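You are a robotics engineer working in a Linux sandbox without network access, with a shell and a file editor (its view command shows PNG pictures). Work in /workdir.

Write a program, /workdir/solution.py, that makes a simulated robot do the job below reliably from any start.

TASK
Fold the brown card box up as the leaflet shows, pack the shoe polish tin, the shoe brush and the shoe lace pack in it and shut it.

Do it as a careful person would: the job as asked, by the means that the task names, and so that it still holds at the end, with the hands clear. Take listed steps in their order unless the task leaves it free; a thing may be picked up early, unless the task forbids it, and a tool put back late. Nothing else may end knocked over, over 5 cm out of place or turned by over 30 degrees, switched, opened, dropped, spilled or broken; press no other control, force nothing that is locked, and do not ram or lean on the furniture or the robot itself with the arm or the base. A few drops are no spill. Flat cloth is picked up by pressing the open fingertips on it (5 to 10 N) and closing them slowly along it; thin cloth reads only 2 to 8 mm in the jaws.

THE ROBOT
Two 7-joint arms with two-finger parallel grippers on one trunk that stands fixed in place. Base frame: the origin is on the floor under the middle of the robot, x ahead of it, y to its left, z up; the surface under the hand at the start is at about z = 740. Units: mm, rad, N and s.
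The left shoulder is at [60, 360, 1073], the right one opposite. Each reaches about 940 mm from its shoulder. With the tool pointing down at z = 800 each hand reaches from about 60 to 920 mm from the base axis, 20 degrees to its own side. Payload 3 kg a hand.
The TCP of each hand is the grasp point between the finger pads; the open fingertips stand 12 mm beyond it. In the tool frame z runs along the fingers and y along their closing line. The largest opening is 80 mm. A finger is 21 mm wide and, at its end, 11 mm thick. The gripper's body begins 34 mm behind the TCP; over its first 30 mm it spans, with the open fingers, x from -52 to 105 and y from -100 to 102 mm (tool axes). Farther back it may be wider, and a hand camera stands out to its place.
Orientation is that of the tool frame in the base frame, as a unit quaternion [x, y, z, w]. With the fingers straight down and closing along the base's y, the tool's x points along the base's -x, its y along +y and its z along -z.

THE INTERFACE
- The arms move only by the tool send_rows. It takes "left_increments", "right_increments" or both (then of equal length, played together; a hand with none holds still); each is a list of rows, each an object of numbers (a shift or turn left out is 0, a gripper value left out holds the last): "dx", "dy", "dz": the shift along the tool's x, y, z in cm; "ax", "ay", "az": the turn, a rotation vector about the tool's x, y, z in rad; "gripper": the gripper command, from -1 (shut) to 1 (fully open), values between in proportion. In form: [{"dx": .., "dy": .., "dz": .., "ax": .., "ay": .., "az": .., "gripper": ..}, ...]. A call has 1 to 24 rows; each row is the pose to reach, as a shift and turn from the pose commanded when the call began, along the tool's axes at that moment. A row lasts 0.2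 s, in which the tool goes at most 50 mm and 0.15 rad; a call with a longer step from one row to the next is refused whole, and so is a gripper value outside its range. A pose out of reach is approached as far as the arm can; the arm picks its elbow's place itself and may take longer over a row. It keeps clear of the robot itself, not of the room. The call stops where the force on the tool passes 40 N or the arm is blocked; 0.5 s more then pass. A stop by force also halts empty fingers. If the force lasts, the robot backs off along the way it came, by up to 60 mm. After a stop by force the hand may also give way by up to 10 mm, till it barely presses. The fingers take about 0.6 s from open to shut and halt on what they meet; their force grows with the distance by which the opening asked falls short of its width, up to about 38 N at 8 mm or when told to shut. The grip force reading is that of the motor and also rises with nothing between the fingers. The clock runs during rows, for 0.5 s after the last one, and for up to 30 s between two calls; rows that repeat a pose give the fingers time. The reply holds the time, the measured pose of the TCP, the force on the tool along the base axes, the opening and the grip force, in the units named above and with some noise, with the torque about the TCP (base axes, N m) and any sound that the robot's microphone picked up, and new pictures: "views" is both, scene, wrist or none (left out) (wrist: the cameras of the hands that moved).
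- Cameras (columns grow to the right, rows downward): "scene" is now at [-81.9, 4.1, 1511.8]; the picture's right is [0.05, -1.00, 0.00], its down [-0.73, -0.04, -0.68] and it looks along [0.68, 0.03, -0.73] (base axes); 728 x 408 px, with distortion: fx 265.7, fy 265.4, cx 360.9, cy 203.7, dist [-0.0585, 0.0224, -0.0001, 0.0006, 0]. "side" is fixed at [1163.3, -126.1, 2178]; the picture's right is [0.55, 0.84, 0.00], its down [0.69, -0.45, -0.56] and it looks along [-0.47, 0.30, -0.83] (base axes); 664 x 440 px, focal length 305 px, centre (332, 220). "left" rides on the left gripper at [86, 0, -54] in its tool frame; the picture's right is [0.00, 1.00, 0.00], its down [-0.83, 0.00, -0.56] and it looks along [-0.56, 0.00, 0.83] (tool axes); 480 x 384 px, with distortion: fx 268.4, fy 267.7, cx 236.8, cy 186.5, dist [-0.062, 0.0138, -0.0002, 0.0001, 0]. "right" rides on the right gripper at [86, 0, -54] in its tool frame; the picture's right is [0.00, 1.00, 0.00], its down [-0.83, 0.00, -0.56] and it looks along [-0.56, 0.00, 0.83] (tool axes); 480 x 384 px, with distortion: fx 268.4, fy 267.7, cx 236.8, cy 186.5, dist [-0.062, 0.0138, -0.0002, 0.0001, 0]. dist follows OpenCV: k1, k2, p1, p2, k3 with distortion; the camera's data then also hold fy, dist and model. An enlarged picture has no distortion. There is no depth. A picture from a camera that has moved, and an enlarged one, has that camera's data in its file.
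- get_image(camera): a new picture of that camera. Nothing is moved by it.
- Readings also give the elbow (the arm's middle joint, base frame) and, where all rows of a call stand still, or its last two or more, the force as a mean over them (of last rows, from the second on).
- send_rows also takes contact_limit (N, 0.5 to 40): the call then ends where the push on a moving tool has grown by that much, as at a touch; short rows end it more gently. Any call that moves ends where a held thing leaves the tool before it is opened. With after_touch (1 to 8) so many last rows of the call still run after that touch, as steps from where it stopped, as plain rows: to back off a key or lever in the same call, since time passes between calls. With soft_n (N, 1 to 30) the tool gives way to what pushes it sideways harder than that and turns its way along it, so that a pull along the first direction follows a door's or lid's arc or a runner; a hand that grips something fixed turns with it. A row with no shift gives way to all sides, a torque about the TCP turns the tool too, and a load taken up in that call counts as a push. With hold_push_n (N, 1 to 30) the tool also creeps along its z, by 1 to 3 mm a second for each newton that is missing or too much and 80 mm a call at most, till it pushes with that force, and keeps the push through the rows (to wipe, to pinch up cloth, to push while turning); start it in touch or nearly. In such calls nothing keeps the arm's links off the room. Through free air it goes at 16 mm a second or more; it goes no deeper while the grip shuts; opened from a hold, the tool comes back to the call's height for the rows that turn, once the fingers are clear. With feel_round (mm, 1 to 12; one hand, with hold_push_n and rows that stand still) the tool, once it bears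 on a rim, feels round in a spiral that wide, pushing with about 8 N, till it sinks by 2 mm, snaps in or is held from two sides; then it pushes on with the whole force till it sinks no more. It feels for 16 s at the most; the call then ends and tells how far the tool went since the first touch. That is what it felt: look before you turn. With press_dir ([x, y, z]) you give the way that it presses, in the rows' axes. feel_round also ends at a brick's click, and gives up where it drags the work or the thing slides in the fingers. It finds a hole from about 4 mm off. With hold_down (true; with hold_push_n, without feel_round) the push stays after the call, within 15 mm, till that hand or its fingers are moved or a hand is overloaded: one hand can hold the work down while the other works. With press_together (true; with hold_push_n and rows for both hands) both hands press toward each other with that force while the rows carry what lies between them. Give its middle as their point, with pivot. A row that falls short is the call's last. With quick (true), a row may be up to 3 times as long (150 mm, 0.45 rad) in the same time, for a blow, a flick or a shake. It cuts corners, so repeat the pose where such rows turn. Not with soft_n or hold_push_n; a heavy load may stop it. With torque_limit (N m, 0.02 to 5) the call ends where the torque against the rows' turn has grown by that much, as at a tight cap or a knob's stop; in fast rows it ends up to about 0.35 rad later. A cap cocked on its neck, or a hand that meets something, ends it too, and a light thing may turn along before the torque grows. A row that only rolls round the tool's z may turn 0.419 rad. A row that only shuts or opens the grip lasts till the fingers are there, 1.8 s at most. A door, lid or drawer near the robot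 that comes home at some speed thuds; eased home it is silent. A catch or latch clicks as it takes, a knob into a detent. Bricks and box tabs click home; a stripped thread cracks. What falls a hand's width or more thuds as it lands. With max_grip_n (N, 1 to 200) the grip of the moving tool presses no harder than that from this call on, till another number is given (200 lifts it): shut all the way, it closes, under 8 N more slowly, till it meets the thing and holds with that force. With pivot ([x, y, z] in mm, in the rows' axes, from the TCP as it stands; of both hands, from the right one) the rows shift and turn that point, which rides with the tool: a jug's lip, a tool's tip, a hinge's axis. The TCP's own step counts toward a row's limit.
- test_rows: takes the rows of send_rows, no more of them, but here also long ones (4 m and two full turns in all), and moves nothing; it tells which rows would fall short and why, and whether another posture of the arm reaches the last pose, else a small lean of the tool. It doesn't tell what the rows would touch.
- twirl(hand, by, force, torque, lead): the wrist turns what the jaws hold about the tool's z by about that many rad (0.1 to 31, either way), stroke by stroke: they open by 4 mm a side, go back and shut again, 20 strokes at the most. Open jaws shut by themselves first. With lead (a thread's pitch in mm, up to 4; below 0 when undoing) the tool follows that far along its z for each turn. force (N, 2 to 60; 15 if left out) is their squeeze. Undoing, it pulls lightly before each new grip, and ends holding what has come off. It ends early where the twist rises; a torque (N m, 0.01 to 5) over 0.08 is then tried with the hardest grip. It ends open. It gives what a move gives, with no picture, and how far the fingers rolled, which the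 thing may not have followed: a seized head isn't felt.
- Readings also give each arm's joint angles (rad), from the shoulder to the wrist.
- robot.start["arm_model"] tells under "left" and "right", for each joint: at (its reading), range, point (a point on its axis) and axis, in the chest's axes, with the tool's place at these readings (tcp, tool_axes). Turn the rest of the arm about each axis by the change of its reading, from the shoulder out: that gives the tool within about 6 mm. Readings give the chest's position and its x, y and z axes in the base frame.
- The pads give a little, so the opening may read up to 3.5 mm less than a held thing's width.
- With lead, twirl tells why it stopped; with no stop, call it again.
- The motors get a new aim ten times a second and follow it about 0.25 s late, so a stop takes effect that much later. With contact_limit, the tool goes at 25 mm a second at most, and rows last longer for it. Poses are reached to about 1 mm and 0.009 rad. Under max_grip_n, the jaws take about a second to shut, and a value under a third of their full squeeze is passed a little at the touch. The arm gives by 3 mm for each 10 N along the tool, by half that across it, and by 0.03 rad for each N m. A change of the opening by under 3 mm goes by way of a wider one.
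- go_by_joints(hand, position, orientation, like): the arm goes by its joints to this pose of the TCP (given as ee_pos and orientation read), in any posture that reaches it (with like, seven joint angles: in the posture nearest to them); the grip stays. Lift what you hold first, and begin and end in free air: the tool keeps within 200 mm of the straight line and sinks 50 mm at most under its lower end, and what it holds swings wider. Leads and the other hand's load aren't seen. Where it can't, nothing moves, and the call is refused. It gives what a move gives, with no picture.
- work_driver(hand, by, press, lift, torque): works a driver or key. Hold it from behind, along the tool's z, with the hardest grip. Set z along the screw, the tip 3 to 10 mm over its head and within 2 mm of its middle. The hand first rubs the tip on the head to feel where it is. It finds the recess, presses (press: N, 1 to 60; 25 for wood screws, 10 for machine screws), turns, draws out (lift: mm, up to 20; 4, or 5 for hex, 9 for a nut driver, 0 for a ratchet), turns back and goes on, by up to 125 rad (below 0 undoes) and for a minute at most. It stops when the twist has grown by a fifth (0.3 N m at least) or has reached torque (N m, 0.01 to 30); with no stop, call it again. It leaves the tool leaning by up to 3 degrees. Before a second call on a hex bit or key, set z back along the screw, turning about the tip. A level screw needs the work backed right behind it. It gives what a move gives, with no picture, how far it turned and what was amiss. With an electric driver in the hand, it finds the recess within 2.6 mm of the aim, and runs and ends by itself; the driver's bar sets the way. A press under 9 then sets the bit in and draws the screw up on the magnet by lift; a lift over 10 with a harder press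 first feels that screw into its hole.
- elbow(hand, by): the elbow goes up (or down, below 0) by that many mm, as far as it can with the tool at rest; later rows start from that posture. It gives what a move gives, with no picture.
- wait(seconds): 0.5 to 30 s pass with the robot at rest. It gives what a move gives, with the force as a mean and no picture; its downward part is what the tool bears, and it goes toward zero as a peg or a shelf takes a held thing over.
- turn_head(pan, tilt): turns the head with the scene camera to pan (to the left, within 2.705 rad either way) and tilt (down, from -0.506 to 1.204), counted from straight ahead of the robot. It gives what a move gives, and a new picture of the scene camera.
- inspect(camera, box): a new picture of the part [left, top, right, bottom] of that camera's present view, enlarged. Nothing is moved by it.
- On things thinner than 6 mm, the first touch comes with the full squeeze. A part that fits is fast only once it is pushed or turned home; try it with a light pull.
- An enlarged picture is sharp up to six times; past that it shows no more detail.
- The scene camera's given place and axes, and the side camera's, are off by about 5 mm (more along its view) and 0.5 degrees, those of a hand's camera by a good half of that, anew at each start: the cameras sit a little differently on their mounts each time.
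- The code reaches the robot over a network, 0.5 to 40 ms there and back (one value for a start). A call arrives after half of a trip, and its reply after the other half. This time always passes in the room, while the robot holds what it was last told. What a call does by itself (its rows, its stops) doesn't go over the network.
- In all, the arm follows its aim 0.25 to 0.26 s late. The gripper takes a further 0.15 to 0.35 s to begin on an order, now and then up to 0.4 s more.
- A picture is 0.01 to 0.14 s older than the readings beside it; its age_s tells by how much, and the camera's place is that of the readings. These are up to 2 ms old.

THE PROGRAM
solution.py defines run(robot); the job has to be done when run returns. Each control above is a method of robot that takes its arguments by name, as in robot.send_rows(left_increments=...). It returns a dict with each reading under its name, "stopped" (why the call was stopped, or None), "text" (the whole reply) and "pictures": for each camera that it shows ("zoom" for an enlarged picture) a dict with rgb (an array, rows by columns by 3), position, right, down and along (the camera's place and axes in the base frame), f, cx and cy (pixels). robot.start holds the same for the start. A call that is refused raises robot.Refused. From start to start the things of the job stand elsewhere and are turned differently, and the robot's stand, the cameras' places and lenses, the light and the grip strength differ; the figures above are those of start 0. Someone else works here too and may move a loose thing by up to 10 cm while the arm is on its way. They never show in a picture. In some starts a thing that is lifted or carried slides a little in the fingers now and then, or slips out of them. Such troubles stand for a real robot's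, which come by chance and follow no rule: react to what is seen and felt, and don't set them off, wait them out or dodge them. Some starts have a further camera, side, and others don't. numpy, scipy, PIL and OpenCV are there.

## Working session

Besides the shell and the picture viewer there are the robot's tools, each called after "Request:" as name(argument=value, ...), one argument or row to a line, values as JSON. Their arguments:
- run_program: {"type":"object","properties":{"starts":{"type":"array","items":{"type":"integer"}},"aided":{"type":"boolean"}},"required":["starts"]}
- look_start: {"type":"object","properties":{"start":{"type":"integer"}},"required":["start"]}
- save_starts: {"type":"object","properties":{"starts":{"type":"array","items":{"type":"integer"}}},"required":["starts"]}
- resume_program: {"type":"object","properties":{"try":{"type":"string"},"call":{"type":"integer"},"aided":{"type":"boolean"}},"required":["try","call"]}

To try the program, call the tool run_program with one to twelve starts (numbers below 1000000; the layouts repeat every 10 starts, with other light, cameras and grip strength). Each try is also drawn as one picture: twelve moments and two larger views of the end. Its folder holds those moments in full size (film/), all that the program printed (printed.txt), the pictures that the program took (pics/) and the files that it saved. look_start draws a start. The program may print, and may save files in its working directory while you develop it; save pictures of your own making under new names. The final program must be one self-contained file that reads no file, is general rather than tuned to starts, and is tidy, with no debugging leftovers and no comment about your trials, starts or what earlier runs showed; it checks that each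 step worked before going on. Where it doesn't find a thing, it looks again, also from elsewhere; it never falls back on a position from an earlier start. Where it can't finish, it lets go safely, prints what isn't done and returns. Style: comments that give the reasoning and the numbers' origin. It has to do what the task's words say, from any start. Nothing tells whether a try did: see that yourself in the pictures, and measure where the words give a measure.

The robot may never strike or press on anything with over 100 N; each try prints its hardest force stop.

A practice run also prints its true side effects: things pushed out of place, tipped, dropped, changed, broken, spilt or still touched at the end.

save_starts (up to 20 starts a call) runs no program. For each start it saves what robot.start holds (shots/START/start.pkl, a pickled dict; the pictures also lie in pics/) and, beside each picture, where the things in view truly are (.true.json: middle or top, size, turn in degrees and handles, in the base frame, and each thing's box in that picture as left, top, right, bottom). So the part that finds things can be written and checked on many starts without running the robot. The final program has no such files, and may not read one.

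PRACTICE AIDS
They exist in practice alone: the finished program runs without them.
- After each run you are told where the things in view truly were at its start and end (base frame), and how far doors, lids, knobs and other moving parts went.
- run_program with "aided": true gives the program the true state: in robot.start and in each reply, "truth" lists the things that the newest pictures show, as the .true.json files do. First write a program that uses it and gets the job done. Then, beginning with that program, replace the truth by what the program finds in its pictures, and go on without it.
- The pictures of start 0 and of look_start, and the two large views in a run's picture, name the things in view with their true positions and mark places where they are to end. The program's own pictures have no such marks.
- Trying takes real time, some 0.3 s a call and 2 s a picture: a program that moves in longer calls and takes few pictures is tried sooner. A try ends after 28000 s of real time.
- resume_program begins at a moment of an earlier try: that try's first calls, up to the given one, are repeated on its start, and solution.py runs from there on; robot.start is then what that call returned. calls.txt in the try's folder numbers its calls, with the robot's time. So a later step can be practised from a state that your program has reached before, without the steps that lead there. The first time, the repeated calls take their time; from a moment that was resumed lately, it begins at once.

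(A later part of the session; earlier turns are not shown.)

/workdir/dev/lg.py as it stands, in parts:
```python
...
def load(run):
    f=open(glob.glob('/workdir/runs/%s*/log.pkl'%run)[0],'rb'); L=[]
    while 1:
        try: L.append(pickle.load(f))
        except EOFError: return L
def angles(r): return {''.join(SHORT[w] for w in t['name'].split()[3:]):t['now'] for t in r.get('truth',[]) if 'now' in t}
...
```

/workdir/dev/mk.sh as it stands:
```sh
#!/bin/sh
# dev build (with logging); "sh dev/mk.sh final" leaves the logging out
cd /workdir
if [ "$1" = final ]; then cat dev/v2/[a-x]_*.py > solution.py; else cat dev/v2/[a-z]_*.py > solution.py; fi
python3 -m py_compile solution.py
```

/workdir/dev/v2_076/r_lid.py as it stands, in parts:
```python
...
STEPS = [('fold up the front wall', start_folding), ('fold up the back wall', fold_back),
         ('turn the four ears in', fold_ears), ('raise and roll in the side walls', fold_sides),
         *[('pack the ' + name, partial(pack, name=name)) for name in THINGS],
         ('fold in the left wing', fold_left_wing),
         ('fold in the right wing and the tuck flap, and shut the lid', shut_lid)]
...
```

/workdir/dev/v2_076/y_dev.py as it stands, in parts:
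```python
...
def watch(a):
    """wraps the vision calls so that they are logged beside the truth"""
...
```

```bash
cd /workdir; cat dev/v2/b_blank.py; cat dev/v2/k_look.py
```

```text
# --------------------------------------------------------------------------------------------------------- the box

CARD = 2.0  # the card's thickness


def mirrored(half):
    return half + [(u, -v) for u, v in reversed(half)]


def strip(u0, u1, v0, v1):
    return [(u0, v0), (u1, v0), (u1, v1), (u0, v1)]


def blank_panels():
    """name: (parent, a point of its crease, the crease's axis, outline), as measured in pictures of the flat blank."""
    front = [(-48.5, 79), (-100.5, 79), (-100.5, 10.5), (-93, 7.4), (-90, 0.1)]
    ear = [(51, 79), (51, 119), (55, 123), (83.5, 123), (98, 98), (99.5, 79)]
    inner = [(-46, 138), (46, 138), (43, 188.5), (8.5, 188.5), (8.5, 190), (-8.5, 190), (-8.5, 188.5), (-43, 188.5)]
    wing = [(103, 73), (107, 86), (117, 98), (129, 108), (144, 117), (176, 117), (191, 73)]
    panels = {'base': (None, None, None, strip(-49, 49, -81, 81)),
              'front': ('base', (-48.5, 0), (0, 1), mirrored(front)),
              'back': ('base', (48.5, 0), (0, -1), strip(48.5, 101, -79, 79)),
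              'lid': ('back', (101, 0), (0, -1), strip(101, 196, -73, 73)),
              'tuck': ('lid', (196, 0), (0, -1), mirrored([(196, 69), (226, 69), (236, 64), (240, 55)]))}
    for side, s in SIDE.items():
        for name, parent, crease, outline in (('front ear', 'front', 79, [(-u, v) for u, v in ear]),
                                              ('back ear', 'back', 79, ear),
                                              ('outer', 'base', 81, strip(-49.5, 49.5, 81, 133)),
                                              ('top', side + ' outer', 133, strip(-47, 47, 133, 138)),
                                              ('inner', side + ' top', 138, inner),
                                              ('wing', 'lid', 73, wing)):
            panels[side + ' ' + name] = (parent, (0, crease * s), (s, 0), [(u, v * s) for u, v in outline])
    return panels


PANELS = blank_panels()


class Box:
    """Where the box lies, and how far the crease of each panel is bent (0 if it is not named)."""

    def __init__(self, origin, yaw, angles=None):
        self.origin, self.yaw, self.angles = np.array(origin, float), float(yaw), angles or {}
        self.frame = turn([0, 0, yaw])

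    def angle(self, name):
        return self.angles.get(name, 0.0)

    def bent(self, angles):
        return Box(self.origin, self.yaw, {**self.angles, **angles})

    def point(self, u, v, h=0.0):
        return self.origin + self.frame @ [u, v, h]

    def local(self, place):
        return (place[:2] - self.origin[:2]) @ self.frame[:2, :2]

    def holds(self, place):
        """Whether this place lies between the folded walls."""
        return bool(np.all(np.abs(self.local(place)) < [47, 76]))

    def pose(self, u, v, h, yaw=0.0, lean=(0.0, 0.0), gap=0.0):
        return Pose(self.point(u, v, h), self.yaw + yaw, self.frame[:2, :2] @ np.array(lean, float), gap)

    def aside(self, pose, by):
        return shifted(pose, by * self.frame[:, 1])

    def turned(self, hand, pose, pivot, degrees):
        """The pose turned about a place on the box by a rotation vector in the box's axes."""
        spin, pivot = turn(self.frame @ degrees), self.point(*pivot)
        return pose_from(hand, pivot + spin @ (pose.tip - pivot), spin @ axes(pose), pose.gap)

    def panels(self):
        """The turns and shifts that take each panel's middle plane from the flat blank to its place in the room."""
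        placed = {'base': (self.frame, self.point(0, 0, CARD / 2))}
        for name, (parent, point, axis, _) in PANELS.items():
            if parent:
                spin, shift = placed[parent]
                fold, point = turn(self.angle(name) * np.array([*axis, 0.0])), np.array([*point, 0.0])
                placed[name] = (spin @ fold, shift + spin @ (point - fold @ point))
        return [np.array(part) for part in zip(*placed.values())]


# -------------------------------------------------------------------------------------------- looking and checking

def station(box, hand, yaw=0, lean=0, gap=0):
    """Beside the box, where the hand can turn without reaching the card. lean points it toward the box."""
    s = SIDE[hand]
    return box.pose(-45, 215 * s, 120, yaw * s, (0, -lean * s), gap)


def look(arms, box, angles=None, hinges=(), hands=SIDE, seen=()):
    """Looks at the box, which should have these angles by now, and measures its place, them and the hinges, in the
    new views and those just seen. In doubt it looks from the side too, and if it sees no box, anew from higher up."""
    angles = angles or {}
    box = box.bent(angles)
    out = 125 if len(hands) == 2 else 175  # half a gripper's length apart, and more from a hand that holds the card
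    for height in (170, 240):
        views, seen = list(seen), ()
        for u, v, h, yaw in ((-45, out, height, 0), (-20, out + 45, height - 20, -90)):
            views += arms.visit(**{hand: [station(box, hand), box.pose(u, v * SIDE[hand], h, yaw * SIDE[hand])]
                                   for hand in hands})
            found, share = locate(views, box, [*angles, *hinges])
            if share > SURE and all(abs(found.angle(hinge) - angle) < 7 for hinge, angle in angles.items()):
                break
        if share > LIKELY:
            return found
    raise Failure('the box is not to be seen, or is not shaped as it should be')


def way_out(arms, hand):
    """Opens the fingers a little, gives them time, and draws them back along themselves and then up."""
    loose = arms.aim[hand]._replace(gap=min(arms.gap(hand) + 16, 80))
    back = shifted(loose, -70 * axes(loose)[:, 2])
    return [loose] * 4 + [back, shifted(back, [0, 0, max(TABLE + 120 - back.tip[2], 0)])]


def withdraw(arms, box, hands=SIDE):
    """Takes the hands from wherever a move was stopped to their stations."""
    ways = {}
    for hand in hands:
        way, rest = way_out(arms, hand), station(box, hand)
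        ways[hand] = way + [shifted(rest, [0, 0, way[-1].tip[2] - rest.tip[2]]), rest]
    arms.move(20, max_grip_n=200, **ways)


def achieve(arms, box, act, angles, least, hinges=(), hands=SIDE, prepare=None):
    """Acts and looks till the creases in angles, which should come to rest at these, stand at more than least."""
    for _ in range(3):
        box = prepare(arms, box) if prepare else box
        try:
            act(arms, box)
        except Stopped:
            withdraw(arms, box, hands)
        box = look(arms, box, angles, hinges, hands, arms.views())
        if all(box.angle(hinge) > least for hinge in angles):
            return box
    raise Failure('the crease of the %s does not stay folded' % ' or the '.join(angles))


# ------------------------------------------------------------------------------------ the blank to the table's edge

OVERHANG = 74.0  # the edge lies this far before the base's middle: half of the front wall stands over it


def survey(arms):
    """Finds the blank and the table's edge, and fits the cameras' mounts on the way: the blank is seen with each
    hand turned two ways, which tells a camera's error from the blank's place. Gives the blank and its goal."""
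    views = arms.views()
    for nearer in (0, 35, -35):
        # The search covers the table between the arms, and every turn of the blank with its lid away from them.
        box, _ = refine(views, search(views, Box([640, 0, TABLE], 0), 160, 70), (12, 8, 5))
        stand = Box(box.origin - [nearer, 0, 0], 0)
        along = arms.visit(**{hand: stand.pose(-40, 130 * s, 190) for hand, s in SIDE.items()})
        across = arms.visit(**{hand: stand.pose(40, 110 * s, 190, -90 * s) for hand, s in SIDE.items()})
        box, share = refine(views + along + across, box, (12, 8, 5, 3, 2.5), mounts=list(arms.mounts.values()))
        edge = table_edge(across)
        if share > SURE and edge:
            break
        for mount in arms.mounts.values():
            mount[:] = 0
        views = across
    else:
        raise Failure('the blank or the edge of the table is not to be seen')
    # The hands work low on both sides of the blank, so it goes midway between the things that lie there.
    places = [spot(view, box, name) for view in along + across for name in THINGS]
    sides = [place[1] for place in places if place is not None] + [-340, 340]
    lane = (min(y for y in sides if y > box.origin[1]) + max(y for y in sides if y < box.origin[1])) / 2
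    lane = np.clip(lane, -30, 30)  # within this, both hands reach all their poses
    return box, Box([edge[0] + edge[1] * lane + OVERHANG, lane, TABLE], 0)


def drag(arms, box, goal):
    """Slides the blank to its goal under the shut fingers of both hands, pressed 3.5 mm deep (8 N) on its side
    flaps, in strokes of 80 mm at most. The card lags by about a fifth, so each stroke goes that much farther."""
    def at(blank, hand, h):
        # The fingers must press where the table still bears the card at the end of the stroke.
        short = goal.origin[0] - OVERHANG + 25 - blank.point(0, 150 * SIDE[hand])[0]
        return blank.pose(np.clip(short, 0, 32), 150 * SIDE[hand], h, -blank.yaw)

    def both(h):
        return {hand: at(box, hand, h) for hand in SIDE}
    for _ in range(10):
        found, share = locate(arms.visit(**both(150)), box)
        box = found if share > SURE else look(arms, box)
        shift, swing = goal.origin - box.origin, goal.yaw - box.yaw
        if abs(shift[0]) < 5 and abs(shift[1]) < 10 and abs(swing) < 2.5:
            return box
        part = min(1, 80 / max(np.linalg.norm(goal.point(0, 150 * s) - box.point(0, 150 * s)) for s in (1, -1)))
        shift, swing = part * shift, part * swing
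        stroke = [Box(box.origin + shift * [1.25 * t, 1.1 * min(1, 2 * t), 0], box.yaw + 1.25 * swing * t)
                  for t in np.arange(1, 9) / 8]
        arms.move(**both(25))
        if arms.attempt(8, **both(6)) and arms.attempt(3, **both(-1.5)):
            arms.attempt(5, **{hand: [at(blank, hand, -1.5) for blank in stroke] for hand in SIDE})
        arms.move(15, **{hand: arms.raised(hand, 30) for hand in SIDE})
        box = Box(box.origin + shift, box.yaw + swing)
    raise Failure('the blank does not slide to the edge of the table')
```

```bash
cd /workdir; echo 10; python3 dev/lg.py 062_start10 134 156 fW,bW,RoW,RWt,RiW,RbE,RfE,RLidw,Lid,both; echo 17; python3 dev/lg.py 062_start17 162 183 fW,bW,LoW,LWt,LiW,LbE,LfE,LLidw,Lid,both; ls runs | grep -E '^07[0-5]'| tr '\n' ' '
```

```text
10
134 roll_over:9 L-50,52,36 F-1,4,-1 g2 R-7,-72,25 F2,-3,0 g19 | box596,19 y1 fW=86 bW=80 RoW=91 RWt=68 RiW=89 RbE=93 RfE=95 RLidw=1
135 roll_over:10 L-51,51,36 g2 R-6,-74,13 g22 | box596,18 y0 fW=86 bW=80 RoW=89 RWt=71 RiW=91 RbE=89 RfE=89
136 roll_over:11 L-51,51,36 g2 R-6,-77,13 g22 | box596,18 y0 fW=86 bW=80 RoW=89 RWt=72 RiW=96 RbE=89 RfE=89
137 l:2 L-50,52,36 F-1,2,-0 g2 R-7,-78,12 F1,-3,-0 g6 | box596,19 y1 fW=86 bW=81 RoW=90 RWt=71 RiW=109 RbE=90 RfE=90
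138 l:2 L-50,52,36 g2 R-7,-78,12 g6 | box596,19 y1 fW=86 bW=81 RoW=90 RWt=71 RiW=109 RbE=90 RfE=90
139 l:3 L-51,51,36 g2 R-6,-77,12 g40 | box596,18 y0 fW=86 bW=81 RoW=89 RWt=60 RiW=96 RbE=89 RfE=89
140 l:4 L-50,53,36 g2 R-77,-179,88 g40 | box596,18 y1 fW=86 bW=81 RWt=40 RiW=65 RfE=88
141 look:9 L-50,53,36 g2 R-47,-174,170 g0 | box596,18 y1 fW=86 bW=81 RiW=65 RfE=88 Lid=0
142 look:9 L-50,53,36 g2 R-22,-219,150 g0 | box596,18 y1 fW=86 bW=81 RiW=65 RfE=88 Lid=0
143 roll_over:4 L-50,52,36 g2 R-9,-210,54 g34 | box596,19 y1 fW=86 bW=80 RoW=51 RWt=40 RiW=65
144 roll_over:5 L-50,52,36 g2 R-8,-108,77 g34 | box596,18 y1 fW=86 RoW=51 RWt=40 RiW=65 RbE=86 RfE=88 RLidw=1
145 roll_over:6 L-51,52,36 g2 R-7,-74,62 F-0,-3,4 g34 | box597,19 y1 fW=86 RoW=53 RWt=48 RiW=68 RbE=88 RfE=88 RLidw=1
146 roll_over:7 L-51,52,36 F0,1,2 g2 R-4,-68,56 F1,-1,5 g34 | box597,20 y1 fW=86 bW=81 RoW=55 RWt=86 RiW=26 RbE=98 RfE=88 RLidw=1 STOP
147 withdraw:6 L-51,52,36 g2 R-48,-216,117 g0 | box597,19 y1 fW=86 bW=81 RWt=57 RfE=88 Lid=0
148 look:9 L-51,52,36 g2 R-48,-178,167 g0 | box597,20 y1 fW=86 bW=81 RiW=28 RfE=88 Lid=0
149 roll_over:4 L-51,52,36 g2 R-9,-210,52 g34 | box597,20 y1 fW=86 bW=80 RoW=48 RWt=57 RiW=28
150 roll_over:5 L-51,52,36 g2 R-9,-109,73 g34 | box597,20 y1 fW=86 RoW=48 RWt=57 RiW=28 RbE=86 RfE=88 RLidw=1
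151 roll_over:6 L-51,52,36 g2 R-9,-76,60 F-1,-4,5 g34 | box597,20 y1 fW=86 RoW=57 RWt=91 RiW=18 RbE=89 RfE=88 RLidw=1
152 roll_over:7 L-51,51,36 F-3,2,2 g2 R-7,-69,57 F2,-2,5 g34 | box598,21 y1 fW=86 bW=82 RoW=63 RWt=108 RiW=-3 RbE=104 RfE=91 RLidw=1 STOP
153 withdraw:6 L-51,51,36 F0,-0,3 g2 R-47,-216,117 g0 | box598,21 y1 fW=86 bW=82 RWt=72 RfE=88 Lid=0
154 look:9 L-51,51,36 g2 R-47,-176,167 g0 | box598,21 y1 fW=86 bW=82 RiW=7 RfE=88 Lid=0
155 look:9 L-51,51,36 F-1,0,2 g2 R-22,-221,147 g0 | box598,21 y1 fW=86 bW=82 RiW=7 RfE=88 Lid=0
156 let_go:6 L-57,84,119 g18 R-22,-221,147 g0 | box598,21 y1 fW=81 RWt=72 RiW=7 Lid=0
17
162 roll_over:9 L-5,70,26 F1,2,0 g22 R-51,-51,36 F-1,-2,-1 g2 | box592,7 y2 fW=86 LoW=90 LWt=91 LiW=58 LbE=91 LfE=91
163 roll_over:10 L-7,72,14 g22 R-51,-51,36 F-2,1,-1 g2 | box592,8 y2 fW=86 LoW=90 LWt=92 LiW=68 LbE=90 LfE=90
164 roll_over:11 L-7,76,13 F-1,-2,-1 g22 R-51,-51,36 F1,3,1 g2 | box593,8 y2 fW=86 LoW=89 LWt=91 LiW=74 LbE=89 LfE=89
165 l:2 L-7,78,14 g9 R-52,-51,36 g2 | box593,8 y2 fW=86 LoW=90 LWt=74 LiW=102 LbE=89 LfE=89
166 l:2 L-6,79,13 F0,3,0 g6 R-52,-51,36 F-1,-2,1 g2 | box593,7 y2 fW=86 LoW=90 LWt=71 LiW=109 LbE=90 LfE=90
167 l:3 L-5,77,13 g40 R-50,-51,36 g2 | box592,8 y2 fW=86 LoW=88 LWt=68 LiW=88 LbE=89 LfE=89
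168 l:4 L-76,178,91 g40 R-51,-51,36 g2 | box593,8 y2 fW=86 bW=83 LWt=49 LiW=64 LfE=88
169 look:9 L-43,175,169 g0 R-51,-52,36 g2 | box593,8 y2 fW=86 bW=83 LiW=64 LfE=88 Lid=-0
170 roll_over:4 L-6,210,57 g34 R-51,-51,36 g2 | box593,8 y2 fW=86 bW=83 LoW=52 LWt=49 LiW=64
171 roll_over:5 L-6,107,78 g34 R-51,-51,36 g2 | box593,8 y2 fW=86 LoW=52 LWt=49 LiW=64 LbE=85 LfE=88 LLidw=-1
172 roll_over:6 L-6,74,62 F-0,2,4 g34 R-51,-51,36 g2 | box593,7 y2 fW=86 LoW=52 LWt=54 LiW=62 LbE=87 LfE=88 LLidw=-1
173 roll_over:7 L-5,68,55 F1,-1,4 g34 R-52,-51,37 g2 | box594,6 y2 fW=86 LoW=55 LWt=84 LiW=30 LbE=99 LfE=92 LLidw=-1 STOP
174 withdraw:6 L-46,217,117 g0 R-51,-51,36 g2 | box594,6 y2 fW=86 bW=84 LWt=58 LfE=88 Lid=-0
175 look:9 L-46,177,166 g0 R-51,-51,36 g2 | box594,6 y2 fW=86 bW=84 LiW=29 LfE=88 Lid=-0
176 roll_over:4 L-8,211,50 g34 R-51,-52,36 F-1,-1,2 g2 | box594,6 y1 fW=86 bW=84 LoW=47 LWt=58 LiW=29
177 roll_over:5 L-6,110,75 g34 R-51,-51,36 g2 | box594,6 y2 fW=86 LoW=47 LWt=58 LiW=29 LbE=85 LfE=88 LLidw=-1
178 roll_over:6 L-7,76,60 F-2,3,5 g34 R-50,-51,36 g2 | box594,5 y1 fW=86 LoW=57 LWt=90 LiW=20 LbE=88 LfE=88 LLidw=-1
179 roll_over:7 L-5,71,56 F2,-0,3 g34 R-51,-52,36 g2 | box595,5 y1 fW=86 LoW=60 LWt=106 LiW=1 LbE=97 LfE=91 LLidw=-1 STOP
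180 withdraw:6 L-48,216,117 g0 R-51,-51,36 g2 | box595,5 y1 fW=86 bW=84 LWt=69 LfE=88 Lid=-0
181 look:9 L-48,177,166 g0 R-51,-51,36 g2 | box595,5 y1 fW=86 bW=84 LiW=7 LfE=88 Lid=-0
182 let_go:6 L-47,177,237 g16 R-51,-51,36 g2 | box595,5 y1 fW=86 bW=84 LbE=85 LfE=88 Lid=-0
183 let_go:6 L-47,177,237 g16 R-55,-84,119 g17 | box595,5 y1 fW=86 bW=84 LfE=88 Lid=-0
070_start112 071_start0 072_start110 072_start111 072_start113 072_start114 072_start115 072_start116 073_start116 074_start30 074_start31 074_start32 074_start33 074_start34 074_start35 074_start37 075_start40 075_start41 075_start42 075_start43 075_start45 075_start47 
```

```bash
cd /workdir; sed -n '/^def let_go/,$p' dev/v2/r_lid.py; for r in 074_start30 074_start34 075_start41; do echo $r; python3 - <<E
import sys; sys.path.insert(0,'dev')
from lg import *
L=load('$r'); ns=[n for n,name,c,kw,r in L if c and c[0].startswith(('roll_over','raise_side'))]
print(ns)
E
done
```

```text
def let_go(arms):
    """Sets down what a hand still carries, and takes the hands off the card, one after the other."""
    for hand in SIDE:
        try:
            if arms.aim[hand].gap == 0 and arms.gap(hand) > 12:
                arms.attempt(5, contact_limit=5, **{hand: arms.raised(hand, TABLE + 8 - arms.aim[hand].tip[2])})
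            arms.attempt(15, max_grip_n=200, **{hand: way_out(arms, hand)})
        except arms.robot.Refused as refusal:
            print('The %s hand cannot withdraw: %s' % (hand, refusal))


def run(robot):
    arms, box = Arms(robot), None
    for number, (_, step) in enumerate(STEPS):
        try:
            box = step(arms, box)
        except (Failure, robot.Refused) as trouble:
            let_go(arms)
            print('Stopped: %s. Not done: %s.' % (trouble, '; '.join(task for task, _ in STEPS[number:])))
            return
    print('The box is folded, packed and shut.')
074_start30
[113, 114, 115, 116, 117, 118, 119, 120, 121, 123, 124, 125, 126, 127, 128, 129, 130, 147, 148, 149, 150, 151, 152, 153, 154, 155, 157, 158, 159, 160, 161, 162, 163, 164]
074_start34
[114, 115, 116, 117, 118, 119, 120, 121, 122, 124, 125, 126, 127, 128, 129, 130, 131, 146, 147, 148, 149, 150, 151, 152, 153, 154, 156, 157, 158, 159, 160, 161, 162, 163]
075_start41
[113, 114, 115, 116, 117, 118, 119, 120, 121, 123, 124, 125, 126, 127, 128, 129, 130, 145, 146, 147, 148, 149, 150, 151, 152, 153, 155, 156, 157, 158, 159, 160, 161, 162]
```

```bash
cd /workdir; sed -n '/^STEPS/,/^$/p' dev/v2/r_lid.py; python3 dev/lg.py 074_start30 145 170 fW,bW,LoW,LWt,LiW,LbE,LfE,LLidw,Lid; python3 - <<'E'
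import sys,glob,os; sys.path.insert(0,'dev')
from lg import *
# state at the end of each roll_over move, over all logged runs
for f in sorted(glob.glob('runs/0[67]*/log.pkl')):
    run=f.split('/')[1]
    if int(run[:3])<63: continue
    try: L=load(run)
    except Exception as e: continue
    rows={}
    for n,name,c,kw,r in L:
        if c and c[0].startswith('roll_over'):
            h='L' if 'left_increments' in kw else 'R'; A=angles(r)
            rows.setdefault(h,[]).append('%s/%s/%s'%tuple('%.0f'%A[k] if k in A else '?' for k in (h+'oW',h+'Wt',h+'iW'))+(' e%s,%s'%tuple('%.0f'%A[k] if k in A else '?' for k in (h+'fE',h+'bE')) if len(rows.get(h,[])) in (1,2) else ''))
    for h,v in rows.items(): print(run,h,' | '.join(v[1:4]), len(v))
E
```

```text
STEPS = [('fold up the front wall', start_folding), ('fold up the back wall', fold_back),
         ('turn the four ears in', fold_ears), ('raise and roll in the side walls', fold_sides),
         *[('pack the ' + name, partial(pack, name=name)) for name in THINGS],
         ('fold in the left wing', fold_left_wing),
         ('fold in the right wing and the tuck flap, and shut the lid', shut_lid)]

145 take_front:4 R-50,-52,36 g36 | box597,22 y-1 fW=86 bW=83 LiW=0 LfE=89 Lid=-0
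146 take_front:5 R-51,-52,36 g2 | box598,22 y-1 fW=86 bW=83 LiW=0 LfE=89 Lid=-0
147 raise_side:15 L-22,210,60 g0 | box597,22 y-1 fW=86 bW=83 LoW=1 LWt=0 LiW=0
148 raise_side:16 L-23,209,13 g0 | box597,22 y-1 fW=86 bW=83 LoW=1 LWt=0 LiW=0
149 raise_side:17 R-50,-57,40 g2 | box597,21 y-1 t8 fW=86 bW=83 LoW=1 LWt=0 LiW=0
150 raise_side:18 L-24,173,13 g0 | box598,21 y-1 t8 fW=86 bW=83 LoW=4 LWt=2 LiW=2 LfE=89
151 raise_side:19 L-23,173,15 g0 R-51,-52,37 F-1,-2,5 g2 | box598,21 y-1 fW=86 LoW=13 LWt=8 LiW=8 LbE=84 LfE=89
152 raise_side:20 L-23,89,24 F-0,2,-0 g0 | box598,21 y-1 fW=86 LoW=87 LWt=-0 LiW=1 LbE=89 LfE=89
153 raise_side:23 R-51,-52,37 F0,-2,3 g2 | box598,21 y-1 fW=86 LoW=87 LWt=-0 LiW=1 LbE=89 LfE=89
154 raise_side:24 | box598,21 y-1 fW=86 LoW=87 LWt=-0 LiW=1 LbE=89 LfE=89
155 raise_side:25 L-23,190,45 g0 | box598,22 y-1 fW=86 bW=83 LoW=44 LWt=-0 LiW=1 LfE=89
156 look:9 L-46,175,170 g0 | box598,22 y-1 fW=86 bW=83 LiW=1 LfE=89 Lid=-0
157 roll_over:5 L-8,211,55 g34 | box598,22 y-1 fW=86 bW=83 LoW=44 LWt=-0 LiW=1
158 roll_over:6 L-7,107,77 g34 | box598,22 y-1 fW=86 LoW=84 LWt=11 LiW=4 LbE=88 LfE=89 LLidw=-1
159 roll_over:7 L-7,73,60 g34 | box598,22 y-1 fW=86 LoW=91 LWt=50 LiW=12 LbE=93 LfE=95 LLidw=-1
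160 roll_over:13 L-7,66,26 g34 | box598,22 y-1 fW=86 LoW=90 LWt=91 LiW=45 LbE=90 LfE=90
161 roll_over:14 L-7,70,26 g34 | box598,22 y-1 fW=86 LoW=90 LWt=91 LiW=49 LbE=90 LfE=90
162 roll_over:15 L-7,70,26 F0,2,0 g22 | box598,22 y-1 fW=86 LoW=90 LWt=91 LiW=58 LbE=90 LfE=90
163 roll_over:16 L-8,73,13 g22 | box598,22 y-1 fW=86 LoW=90 LWt=92 LiW=70 LbE=90 LfE=90
164 roll_over:17 L-8,77,13 F-1,-2,1 g23 | box598,22 y-1 fW=86 LoW=89 LWt=91 LiW=75 LbE=89 LfE=89
165 latch:4 L-7,79,13 g6 | box598,22 y-1 fW=86 LoW=90 LWt=72 LiW=108 LbE=89 LfE=89
166 latch:7 L-6,78,7 F-3,10,20 g7 | box598,21 y-1 fW=86 LoW=90 LWt=89 LiW=91 LbE=90 LfE=90 click
167 latch:16 L-6,78,8 g40 | box598,21 y-1 fW=86 LoW=90 LWt=89 LiW=90 LbE=90 LfE=90
168 latch:17 L-74,178,90 g40 | box598,22 y-1 fW=86 bW=83 LWt=89 LfE=89 Lid=-0
169 leave_front:2 R-51,-52,35 g30 | box598,22 y-1 fW=86 bW=83 LWt=89 LfE=89 Lid=-0
170 leave_front:3 R-67,-191,81 g30 | box598,22 y-1 LoW=89 LWt=89 LiW=90 LbE=89 LfE=89 LLidw=-1
063_start10 R 82/13/4 e89,88 | 91/48/13 e99,93 | 88/76/63 15
063_start10 L 84/13/4 e89,88 | 91/49/12 e93,92 | 90/91/45 8
063_start17 R 84/10/6 e89,88 | 91/45/16 e100,93 | 90/69/69 8
063_start17 L 83/11/6 e89,88 | 91/47/15 e93,92 | 90/91/44 15
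063_start18 R 84/12/4 e89,88 | 91/48/12 e100,93 | 89/70/67 8
063_start18 L 84/11/5 e90,88 | 91/49/12 e94,92 | 90/90/46 8
063_start20 R 82/11/8 e89,88 | 91/44/18 e94,92 | 90/67/69 8
063_start20 L 83/11/6 e88,88 | 91/50/14 e94,92 | 90/91/46 8
063_start21 R 82/10/10 e88,88 | 91/42/21 e94,92 | 88/60/78 8
063_start21 L 83/13/4 e90,88 | 91/47/13 e93,92 | 90/91/46 8
063_start22 R 83/12/5 e89,88 | 91/48/13 e102,94 | 89/69/69 8
063_start22 L 83/14/6 e89,88 | 91/48/13 e92,91 | 90/90/46 8
063_start23 R 83/12/5 e89,88 | 91/48/12 e94,91 | 88/63/75 8
063_start23 L 84/11/4 e89,88 | 91/48/12 e93,92 | 90/91/44 8
063_start24 R 83/15/4 e89,88 | 91/50/12 e96,92 | 89/76/60 8
063_start24 L 81/15/4 e89,88 | 90/49/12 e91,91 | 90/91/46 8
064_start25 R 83/12/4 e88,88 | 91/45/14 e97,93 | 88/69/69 8
064_start25 L 84/10/4 e89,88 | 91/49/12 e95,93 | 90/91/45 8
064_start26 R 83/11/8 e89,88 | 91/45/17 e95,92 | 88/76/62 8
064_start26 L 83/12/4 e89,88 | 91/49/12 e93,92 | 90/92/45 8
064_start27 R 84/13/4 e89,88 | 91/50/12 e95,92 | 88/76/62 8
064_start27 L 84/12/5 e90,88 | 91/49/13 e93,92 | 90/91/43 8
064_start28 R 83/12/4 e89,88 | 91/49/12 e99,93 | 88/74/64 8
064_start28 L 84/10/4 e89,88 | 91/50/13 e92,91 | 90/91/45 8
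067_start102 R 83/12/4 e88,88 | 91/49/12 e97,93 | 89/72/65 8
067_start102 L 82/15/4 e88,88 | 91/49/12 e94,92 | 90/91/47 8
067_start107 R 83/13/4 e89,88 | 91/48/12 e97,93 | 89/72/65 8
067_start107 L 83/12/5 e89,88 | 91/48/12 e94,92 | 90/90/46 8
067_start112 R 82/14/4 e89,88 | 91/48/12 e94,92 | 90/63/77 8
067_start112 L 84/10/5 e90,88 | 91/47/12 e94,92 | 90/92/45 8
067_start117 R 84/11/4 e89,88 | 91/51/12 e101,94 | 88/75/64 8
067_start117 L 81/12/8 e89,88 | 91/45/16 e94,93 | 90/91/47 8
072_start110 R 86/8/4 e89,88 | 91/46/14 e104,94 | 90/67/70 8
072_start110 L 83/13/4 e89,88 | 91/48/12 e93,92 | 90/91/45 8
072_start111 R 82/12/4 e89,87 | 91/47/13 e95,92 | 88/73/65 8
072_start111 L 83/15/5 e90,88 | 91/50/12 e94,92 | 90/92/44 8
072_start113 R 83/12/4 e89,88 | 91/50/12 e99,93 | 88/74/64 8
072_start113 L 83/11/8 e89,88 | 91/45/15 e92,92 | 90/91/43 8
072_start114 R 83/12/6 e88,88 | 91/46/14 e103,95 | 88/74/66 8
072_start114 L 83/14/5 e88,88 | 91/46/14 e92,91 | 90/91/47 8
072_start115 R 84/12/4 e89,88 | 91/49/12 e96,92 | 88/75/64 8
072_start115 L 83/14/4 e89,88 | 91/49/12 e92,91 | 90/91/45 8
072_start116 R 83/12/4 e89,88 | 91/49/12 e98,93 | 88/73/64 8
072_start116 L 83/13/4 e88,88 | 91/48/13 e91,91 | 90/91/45 8
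074_start30 R 83/12/4 e89,88 | 91/46/13 e100,93 | 88/70/68 8
074_start30 L 84/11/4 e89,88 | 91/50/12 e95,93 | 90/91/45 8
074_start31 R 83/12/5 e88,88 | 91/48/12 e100,94 | 89/70/68 8
074_start31 L 83/12/5 e88,88 | 91/46/13 e91,91 | 90/91/45 8
074_start32 R 84/13/4 e89,88 | 91/49/12 e98,93 | 89/73/66 8
074_start32 L 85/10/5 e89,88 | 91/49/12 e98,95 | 90/90/45 8
074_start33 R 84/13/4 e89,88 | 91/49/12 e97,93 | 88/76/62 8
074_start33 L 83/12/5 e88,88 | 91/49/12 e94,93 | 90/92/47 8
074_start34 R 82/10/8 e89,88 | 91/42/18 e99,93 | 88/73/64 8
074_start34 L 83/14/5 e89,89 | 91/51/12 e95,93 | 90/91/44 8
074_start35 R 84/12/4 e89,88 | 91/50/11 e97,92 | 89/76/61 14
074_start35 L 83/12/8 e89,88 | 91/44/18 e91,91 | 90/91/44 8
074_start37 R 83/12/4 e89,88 | 91/50/12 e96,92 | 89/75/63 8
074_start37 L 83/14/5 e89,88 | 91/47/12 e92,91 | 90/90/45 8
075_start40 R 83/13/4 e89,88 | 91/49/12 e96,92 | 88/77/61 8
075_start40 L 84/11/4 e89,88 | 91/51/12 e94,92 | 90/92/45 8
075_start41 R 83/13/5 e90,88 | 91/46/15 e95,92 | 89/73/64 8
075_start41 L 84/11/4 e89,88 | 91/50/11 e94,92 | 90/92/44 8
075_start42 R 84/10/5 e89,88 | 91/46/13 e96,92 | 88/76/62 8
075_start42 L 82/14/5 e88,88 | 91/50/13 e93,92 | 90/92/43 8
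075_start43 R 82/12/6 e88,88 | 91/47/15 e100,94 | 88/74/64 8
075_start43 L 83/13/5 e89,88 | 91/48/12 e93,92 | 90/91/46 8
075_start45 R 84/12/4 e89,88 | 91/46/14 e95,93 | 90/70/68 8
075_start45 L 83/10/9 e88,88 | 91/45/18 e94,92 | 90/92/44 8
075_start47 R 84/9/8 e89,88 | 91/48/16 e100,94 | 89/75/63 8
075_start47 L 85/11/4 e89,88 | 91/50/11 e94,92 | 90/90/45 8
```

```bash
cd /workdir; head -12 runs/076_start124/calls.txt; cp dev/v2/z_run.py dev/z_run_plain.py; cat > dev/v2/z_run.py <<'E'

run0=run
Arms0=Arms
del STEPS[4:]
def Arms(robot):
    a=Arms0(robot); watch(a); return a
def run(robot):
    run0(Spy(robot,0))
E
sh dev/mk.sh
```

```text
1 5.8 s send_rows
2 9.2 s send_rows
3 18.3 s send_rows
4 19.9 s send_rows
5 21.0 s send_rows
6 22.2 s send_rows
7 27.5 s send_rows
8 28.4 s send_rows
9 29.3 s send_rows
10 31.0 s send_rows
11 32.7 s send_rows
12 33.9 s send_rows
```

Request:
run_program(
  starts=[124,125,126],
  aided=true,
)

```text
start 124: the program ran to its end; ended at 388 s after 168 calls; force stops 0; side effects: none; picture: runs/077_start124/film.png
truly, at the start (base frame, mm): brown card box middle [645.0, 62.0, 741.0], turned -66.0 degrees; shoe polish tin middle [640.0, 306.0, 749.0], turned -111.0 degrees; brown card box inside top [649.0, 63.0, 742.0], turned -66.0 degrees; shoe brush middle [627.0, -278.0, 751.0], turned -88.0 degrees; shoe lace pack middle [725.0, -288.0, 749.0], turned -90.0 degrees; brown card box left inner wall middle [580.0, 211.0, 741.0], turned to -0.0 degrees (shut 90.0, open 0.0); brown card box left wall top middle [591.0, 186.0, 741.0], turned to -0.0 degrees (shut 90.0, open 0.0); brown card box left outer wall middle [602.0, 160.0, 741.0], turned to -0.0 degrees (shut 90.0, open 0.0); brown card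 box left front ear middle [538.0, 123.0, 741.0], turned to -0.0 degrees (shut 90.0, open 0.0); brown card box left back ear middle [672.0, 182.0, 741.0], turned to 0.0 degrees (shut 90.0, open 0.0); brown card box left lid wing middle [745.0, 205.0, 741.0], turned to 0.0 degrees (shut 90.0, open 0.0); brown card box right front ear middle [618.0, -58.0, 741.0], turned to -0.0 degrees (shut 90.0, open 0.0); brown card box front wall middle [577.0, 32.0, 741.0], turned to 0.0 degrees (shut 90.0, open 0.0); brown card box back wall middle [713.0, 91.0, 741.0], turned to -0.0 degrees (shut 90.0, open 0.0); brown card box lid middle [780.0, 121.0, 741.0], turned to -0.0 degrees (shut 90.0, open 0.0); brown card box right inner wall middle [710.0, -88.0, 741.0], turned to -0.0 degrees (shut 90.0, open 0.0)
truly, at the end (base frame, mm): brown card box middle [591.0, 5.0, 741.0], turned -88.0 degrees; shoe polish tin middle [640.0, 306.0, 749.0], turned -111.0 degrees; brown card box inside top [595.0, 5.0, 742.0], turned -88.0 degrees; shoe brush middle [627.0, -278.0, 751.0], turned -88.0 degrees; shoe lace pack middle [725.0, -288.0, 749.0], turned -90.0 degrees; brown card box right lid wing middle [655.0, -84.0, 841.0], turned to 1.3 degrees (shut 90.0, open 0.0); brown card box left lid wing middle [648.0, 99.0, 841.0], turned to -1.3 degrees (shut 90.0, open 0.0); brown card box right wall top middle [594.0, -74.0, 793.0], turned to 87.5 degrees (shut 90.0, open 0.0); brown card box left wall top middle [588.0, 84.0, 793.0], turned to 89.7 degrees (shut 90.0, open 0.0); brown card box right front ear middle [565.0, -75.0, 767.0], turned to 89.4 degrees (shut 90.0, open 0.0); brown card box left front ear middle [558.0, 82.0, 767.0], turned to 89.4 degrees (shut 90.0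, open 0.0); brown card box right outer wall middle [595.0, -76.0, 767.0], turned to 89.4 degrees (shut 90.0, open 0.0); brown card box right inner wall middle [594.0, -71.0, 768.0], turned to 91.7 degrees (shut 90.0, open 0.0); brown card box left outer wall middle [588.0, 86.0, 767.0], turned to 89.4 degrees (shut 90.0, open 0.0); brown card box tuck flap middle [659.0, 8.0, 909.0], turned to -0.0 degrees (shut 90.0, open 0.0); brown card box left inner wall middle [588.0, 81.0, 768.0], turned to 89.5 degrees (shut 90.0, open 0.0)
truly, parts that move: brown card box left inner wall turns from 90 (shut) to 0 (open) degrees: -0 at the start, -0 to 107.7 on the way, 89.5 at the end; brown card box left wall top turns from 90 (shut) to 0 (open) degrees: -0 at the start, -0.5 to 91.8 on the way, 89.7 at the end; brown card box left outer wall turns from 90 (shut) to 0 (open) degrees: -0 at the start, -2.3 to 90.7 on the way, 89.4 at the end; brown card box left front ear turns from 90 (shut) to 0 (open) degrees: -0 at the start, -2.3 to 156.6 on the way, 89.4 at the end; brown card box left back ear turns from 90 (shut) to 0 (open) degrees: 0 at the start, -4.3 to 152.7 on the way, 89.3 at the end; brown card box left lid wing turns from 90 (shut) to 0 (open) degrees: 0 at the start, -1.4 to 0.2 on the way, -1.3 at the end; brown card box right front ear turns from 90 (shut) to 0 (open) degrees: -0 at the start, -2.3 to 156.4 on the way, 89.4 at the end; brown card box front wall turns from 90 (shut) to 0 (open) degrees: 0 at the start, 0 to 138.5 on the way, 85.9 at the end
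The box is folded, packed and shut.

start 125: the program ran to its end; ended at 387 s after 163 calls; force stops 0; side effects: none; picture: runs/077_start125/film.png
truly, at the start (base frame, mm): brown card box middle [631.0, -54.0, 741.0], turned -103.0 degrees; shoe polish tin middle [666.0, 297.0, 749.0], turned -101.0 degrees; brown card box inside top [635.0, -55.0, 742.0], turned -103.0 degrees; shoe brush middle [619.0, -309.0, 751.0], turned -75.0 degrees; shoe lace pack middle [727.0, -329.0, 749.0], turned -82.0 degrees; brown card box left inner wall middle [668.0, 105.0, 741.0], turned to -0.0 degrees (shut 90.0, open 0.0); brown card box left wall top middle [662.0, 78.0, 741.0], turned to -0.0 degrees (shut 90.0, open 0.0); brown card box left outer wall middle [655.0, 50.0, 741.0], turned to -0.0 degrees (shut 90.0, open 0.0); brown card box left back ear middle [724.0, 26.0, 741.0], turned to 0.0 degrees (shut 90.0, open 0.0); brown card box left front ear middle [583.0, 59.0, 741.0], turned to -0.0 degrees (shut 90.0, open 0.0); brown card box left lid wing middle [797.0, 1.0, 741.0], turned to 0.0 degrees (shut 90.0, open 0.0); brown card box back wall middle [703.0, -71.0, 741.0], turned to -0.0 degrees (shut 90.0, open 0.0); brown card box front wall middle [559.0, -37.0, 741.0], turned to 0.0 degrees (shut 90.0, open 0.0); brown card box right inner wall middle [594.0, -212.0, 741.0], turned to -0.0 degrees (shut 90.0, open 0.0); brown card box lid middle [775.0, -88.0, 741.0], turned to -0.0 degrees (shut 90.0, open 0.0); brown card box right wall top middle [600.0, -185.0, 741.0], turned to -0.0 degrees (shut 90.0, open 0.0)
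truly, at the end (base frame, mm): brown card box middle [595.0, -13.0, 741.0], turned -91.0 degrees; shoe polish tin middle [666.0, 297.0, 749.0], turned -101.0 degrees; brown card box inside top [599.0, -13.0, 742.0], turned -91.0 degrees; shoe brush middle [619.0, -309.0, 751.0], turned -75.0 degrees; shoe lace pack middle [727.0, -329.0, 749.0], turned -82.0 degrees; brown card box right lid wing middle [653.0, -105.0, 841.0], turned to 1.3 degrees (shut 90.0, open 0.0); brown card box left lid wing middle [656.0, 78.0, 841.0], turned to -1.3 degrees (shut 90.0, open 0.0); brown card box left wall top middle [596.0, 66.0, 793.0], turned to 91.6 degrees (shut 90.0, open 0.0); brown card box right wall top middle [594.0, -92.0, 793.0], turned to 87.9 degrees (shut 90.0, open 0.0); brown card box left front ear middle [566.0, 66.0, 767.0], turned to 89.4 degrees (shut 90.0, open 0.0); brown card box right front ear middle [565.0, -91.0, 767.0], turned to 89.4 degrees (shut 90.0, open 0.0); brown card box left outer wall middle [596.0, 68.0, 767.0], turned to 89.4 degrees (shut 90.0, open 0.0); brown card box right outer wall middle [594.0, -94.0, 767.0], turned to 89.4 degrees (shut 90.0, open 0.0); brown card box left inner wall middle [596.0, 63.0, 768.0], turned to 87.6 degrees (shut 90.0, open 0.0); brown card box tuck flap middle [663.0, -13.0, 909.0], turned to -0.0 degrees (shut 90.0, open 0.0); brown card box right inner wall middle [594.0, -89.0, 768.0], turned to 91.3 degrees (shut 90.0, open 0.0)
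truly, parts that move: brown card box left inner wall turns from 90 (shut) to 0 (open) degrees: -0 at the start, -0 to 106.8 on the way, 87.6 at the end; brown card box left wall top turns from 90 (shut) to 0 (open) degrees: -0 at the start, -0.2 to 92.9 on the way, 91.6 at the end; brown card box left outer wall turns from 90 (shut) to 0 (open) degrees: -0 at the start, -2.3 to 90.6 on the way, 89.4 at the end; brown card box left back ear turns from 90 (shut) to 0 (open) degrees: 0 at the start, -4.2 to 152.2 on the way, 90.1 at the end; brown card box left front ear turns from 90 (shut) to 0 (open) degrees: -0 at the start, -5.1 to 157 on the way, 89.4 at the end; brown card box left lid wing turns from 90 (shut) to 0 (open) degrees: 0 at the start, -1.4 to 0.3 on the way, -1.3 at the end; brown card box back wall turns from 90 (shut) to 0 (open) degrees: -0 at the start, -0 to 83.7 on the way, 83.7 at the end; brown card box front wall turns from 90 (shut) to 0 (open) degrees: 0 at the start, 0 to 140.1 on the way, 85.9 at the end
The box is folded, packed and shut.

start 126: the program ran to its end; ended at 402 s after 167 calls; force stops 1, the hardest at 40 N; side effects: none; picture: runs/077_start126/film.png
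truly, at the start (base frame, mm): brown card box middle [654.0, 24.0, 741.0], turned -62.0 degrees; shoe polish tin middle [661.0, 277.0, 749.0], turned -99.0 degrees; brown card box inside top [657.0, 26.0, 742.0], turned -62.0 degrees; shoe brush middle [640.0, -274.0, 751.0], turned -59.0 degrees; shoe lace pack middle [740.0, -285.0, 749.0], turned -90.0 degrees; brown card box right front ear middle [635.0, -98.0, 741.0], turned to -0.0 degrees (shut 90.0, open 0.0); brown card box left inner wall middle [578.0, 168.0, 741.0], turned to -0.0 degrees (shut 90.0, open 0.0); brown card box left wall top middle [591.0, 144.0, 741.0], turned to -0.0 degrees (shut 90.0, open 0.0); brown card box left outer wall middle [604.0, 119.0, 741.0], turned to -0.0 degrees (shut 90.0, open 0.0); brown card box left front ear middle [543.0, 78.0, 741.0], turned to -0.0 degrees (shut 90.0, open 0.0); brown card box right inner wall middle [729.0, -121.0, 741.0], turned to -0.0 degrees (shut 90.0, open 0.0); brown card box right wall top middle [716.0, -96.0, 741.0], turned to -0.0 degrees (shut 90.0, open 0.0); brown card box left back ear middle [672.0, 145.0, 741.0], turned to 0.0 degrees (shut 90.0, open 0.0); brown card box right outer wall middle [703.0, -71.0, 741.0], turned to -0.0 degrees (shut 90.0, open 0.0); brown card box front wall middle [588.0, -11.0, 741.0], turned to 0.0 degrees (shut 90.0, open 0.0); brown card box left lid wing middle [744.0, 174.0, 741.0], turned to 0.0 degrees (shut 90.0, open 0.0)
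truly, at the end (base frame, mm): brown card box middle [595.0, -3.0, 741.0], turned -88.0 degrees; shoe polish tin middle [661.0, 277.0, 749.0], turned -99.0 degrees; brown card box inside top [599.0, -3.0, 742.0], turned -88.0 degrees; shoe brush middle [640.0, -274.0, 751.0], turned -59.0 degrees; shoe lace pack middle [740.0, -285.0, 749.0], turned -90.0 degrees; brown card box right lid wing middle [657.0, -92.0, 841.0], turned to 1.3 degrees (shut 90.0, open 0.0); brown card box left lid wing middle [652.0, 91.0, 841.0], turned to -1.2 degrees (shut 90.0, open 0.0); brown card box left wall top middle [592.0, 76.0, 793.0], turned to 90.0 degrees (shut 90.0, open 0.0); brown card box right wall top middle [597.0, -82.0, 793.0], turned to 88.0 degrees (shut 90.0, open 0.0); brown card box left front ear middle [563.0, 75.0, 767.0], turned to 89.4 degrees (shut 90.0, open 0.0); brown card box right front ear middle [568.0, -82.0, 767.0], turned to 89.4 degrees (shut 90.0, open 0.0); brown card box left outer wall middle [592.0, 78.0, 767.0], turned to 89.4 degrees (shut 90.0, open 0.0); brown card box left inner wall middle [593.0, 73.0, 768.0], turned to 89.2 degrees (shut 90.0, open 0.0); brown card box right outer wall middle [597.0, -84.0, 767.0], turned to 89.4 degrees (shut 90.0, open 0.0); brown card box right inner wall middle [597.0, -79.0, 768.0], turned to 91.2 degrees (shut 90.0, open 0.0); brown card box tuck flap middle [663.0, -1.0, 909.0], turned to -0.0 degrees (shut 90.0, open 0.0)
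truly, parts that move: brown card box right front ear turns from 90 (shut) to 0 (open) degrees: -0 at the start, -2 to 156.9 on the way, 89.4 at the end; brown card box left inner wall turns from 90 (shut) to 0 (open) degrees: -0 at the start, -0 to 107.2 on the way, 89.2 at the end; brown card box left wall top turns from 90 (shut) to 0 (open) degrees: -0 at the start, -0.5 to 91.7 on the way, 90 at the end; brown card box left outer wall turns from 90 (shut) to 0 (open) degrees: -0 at the start, -2.7 to 90.6 on the way, 89.4 at the end; brown card box left front ear turns from 90 (shut) to 0 (open) degrees: -0 at the start, -2 to 154.5 on the way, 89.4 at the end; brown card box right inner wall turns from 90 (shut) to 0 (open) degrees: -0 at the start, -0 to 108.3 on the way, 91.2 at the end; brown card box right wall top turns from 90 (shut) to 0 (open) degrees: -0 at the start, -0.3 to 88.7 on the way, 88 at the end; brown card box left back ear turns from 90 (shut) to 0 (open) degrees: 0 at the start, -4.2 to 153.4 on the way, 91.1 at the end
The box is folded, packed and shut.
```

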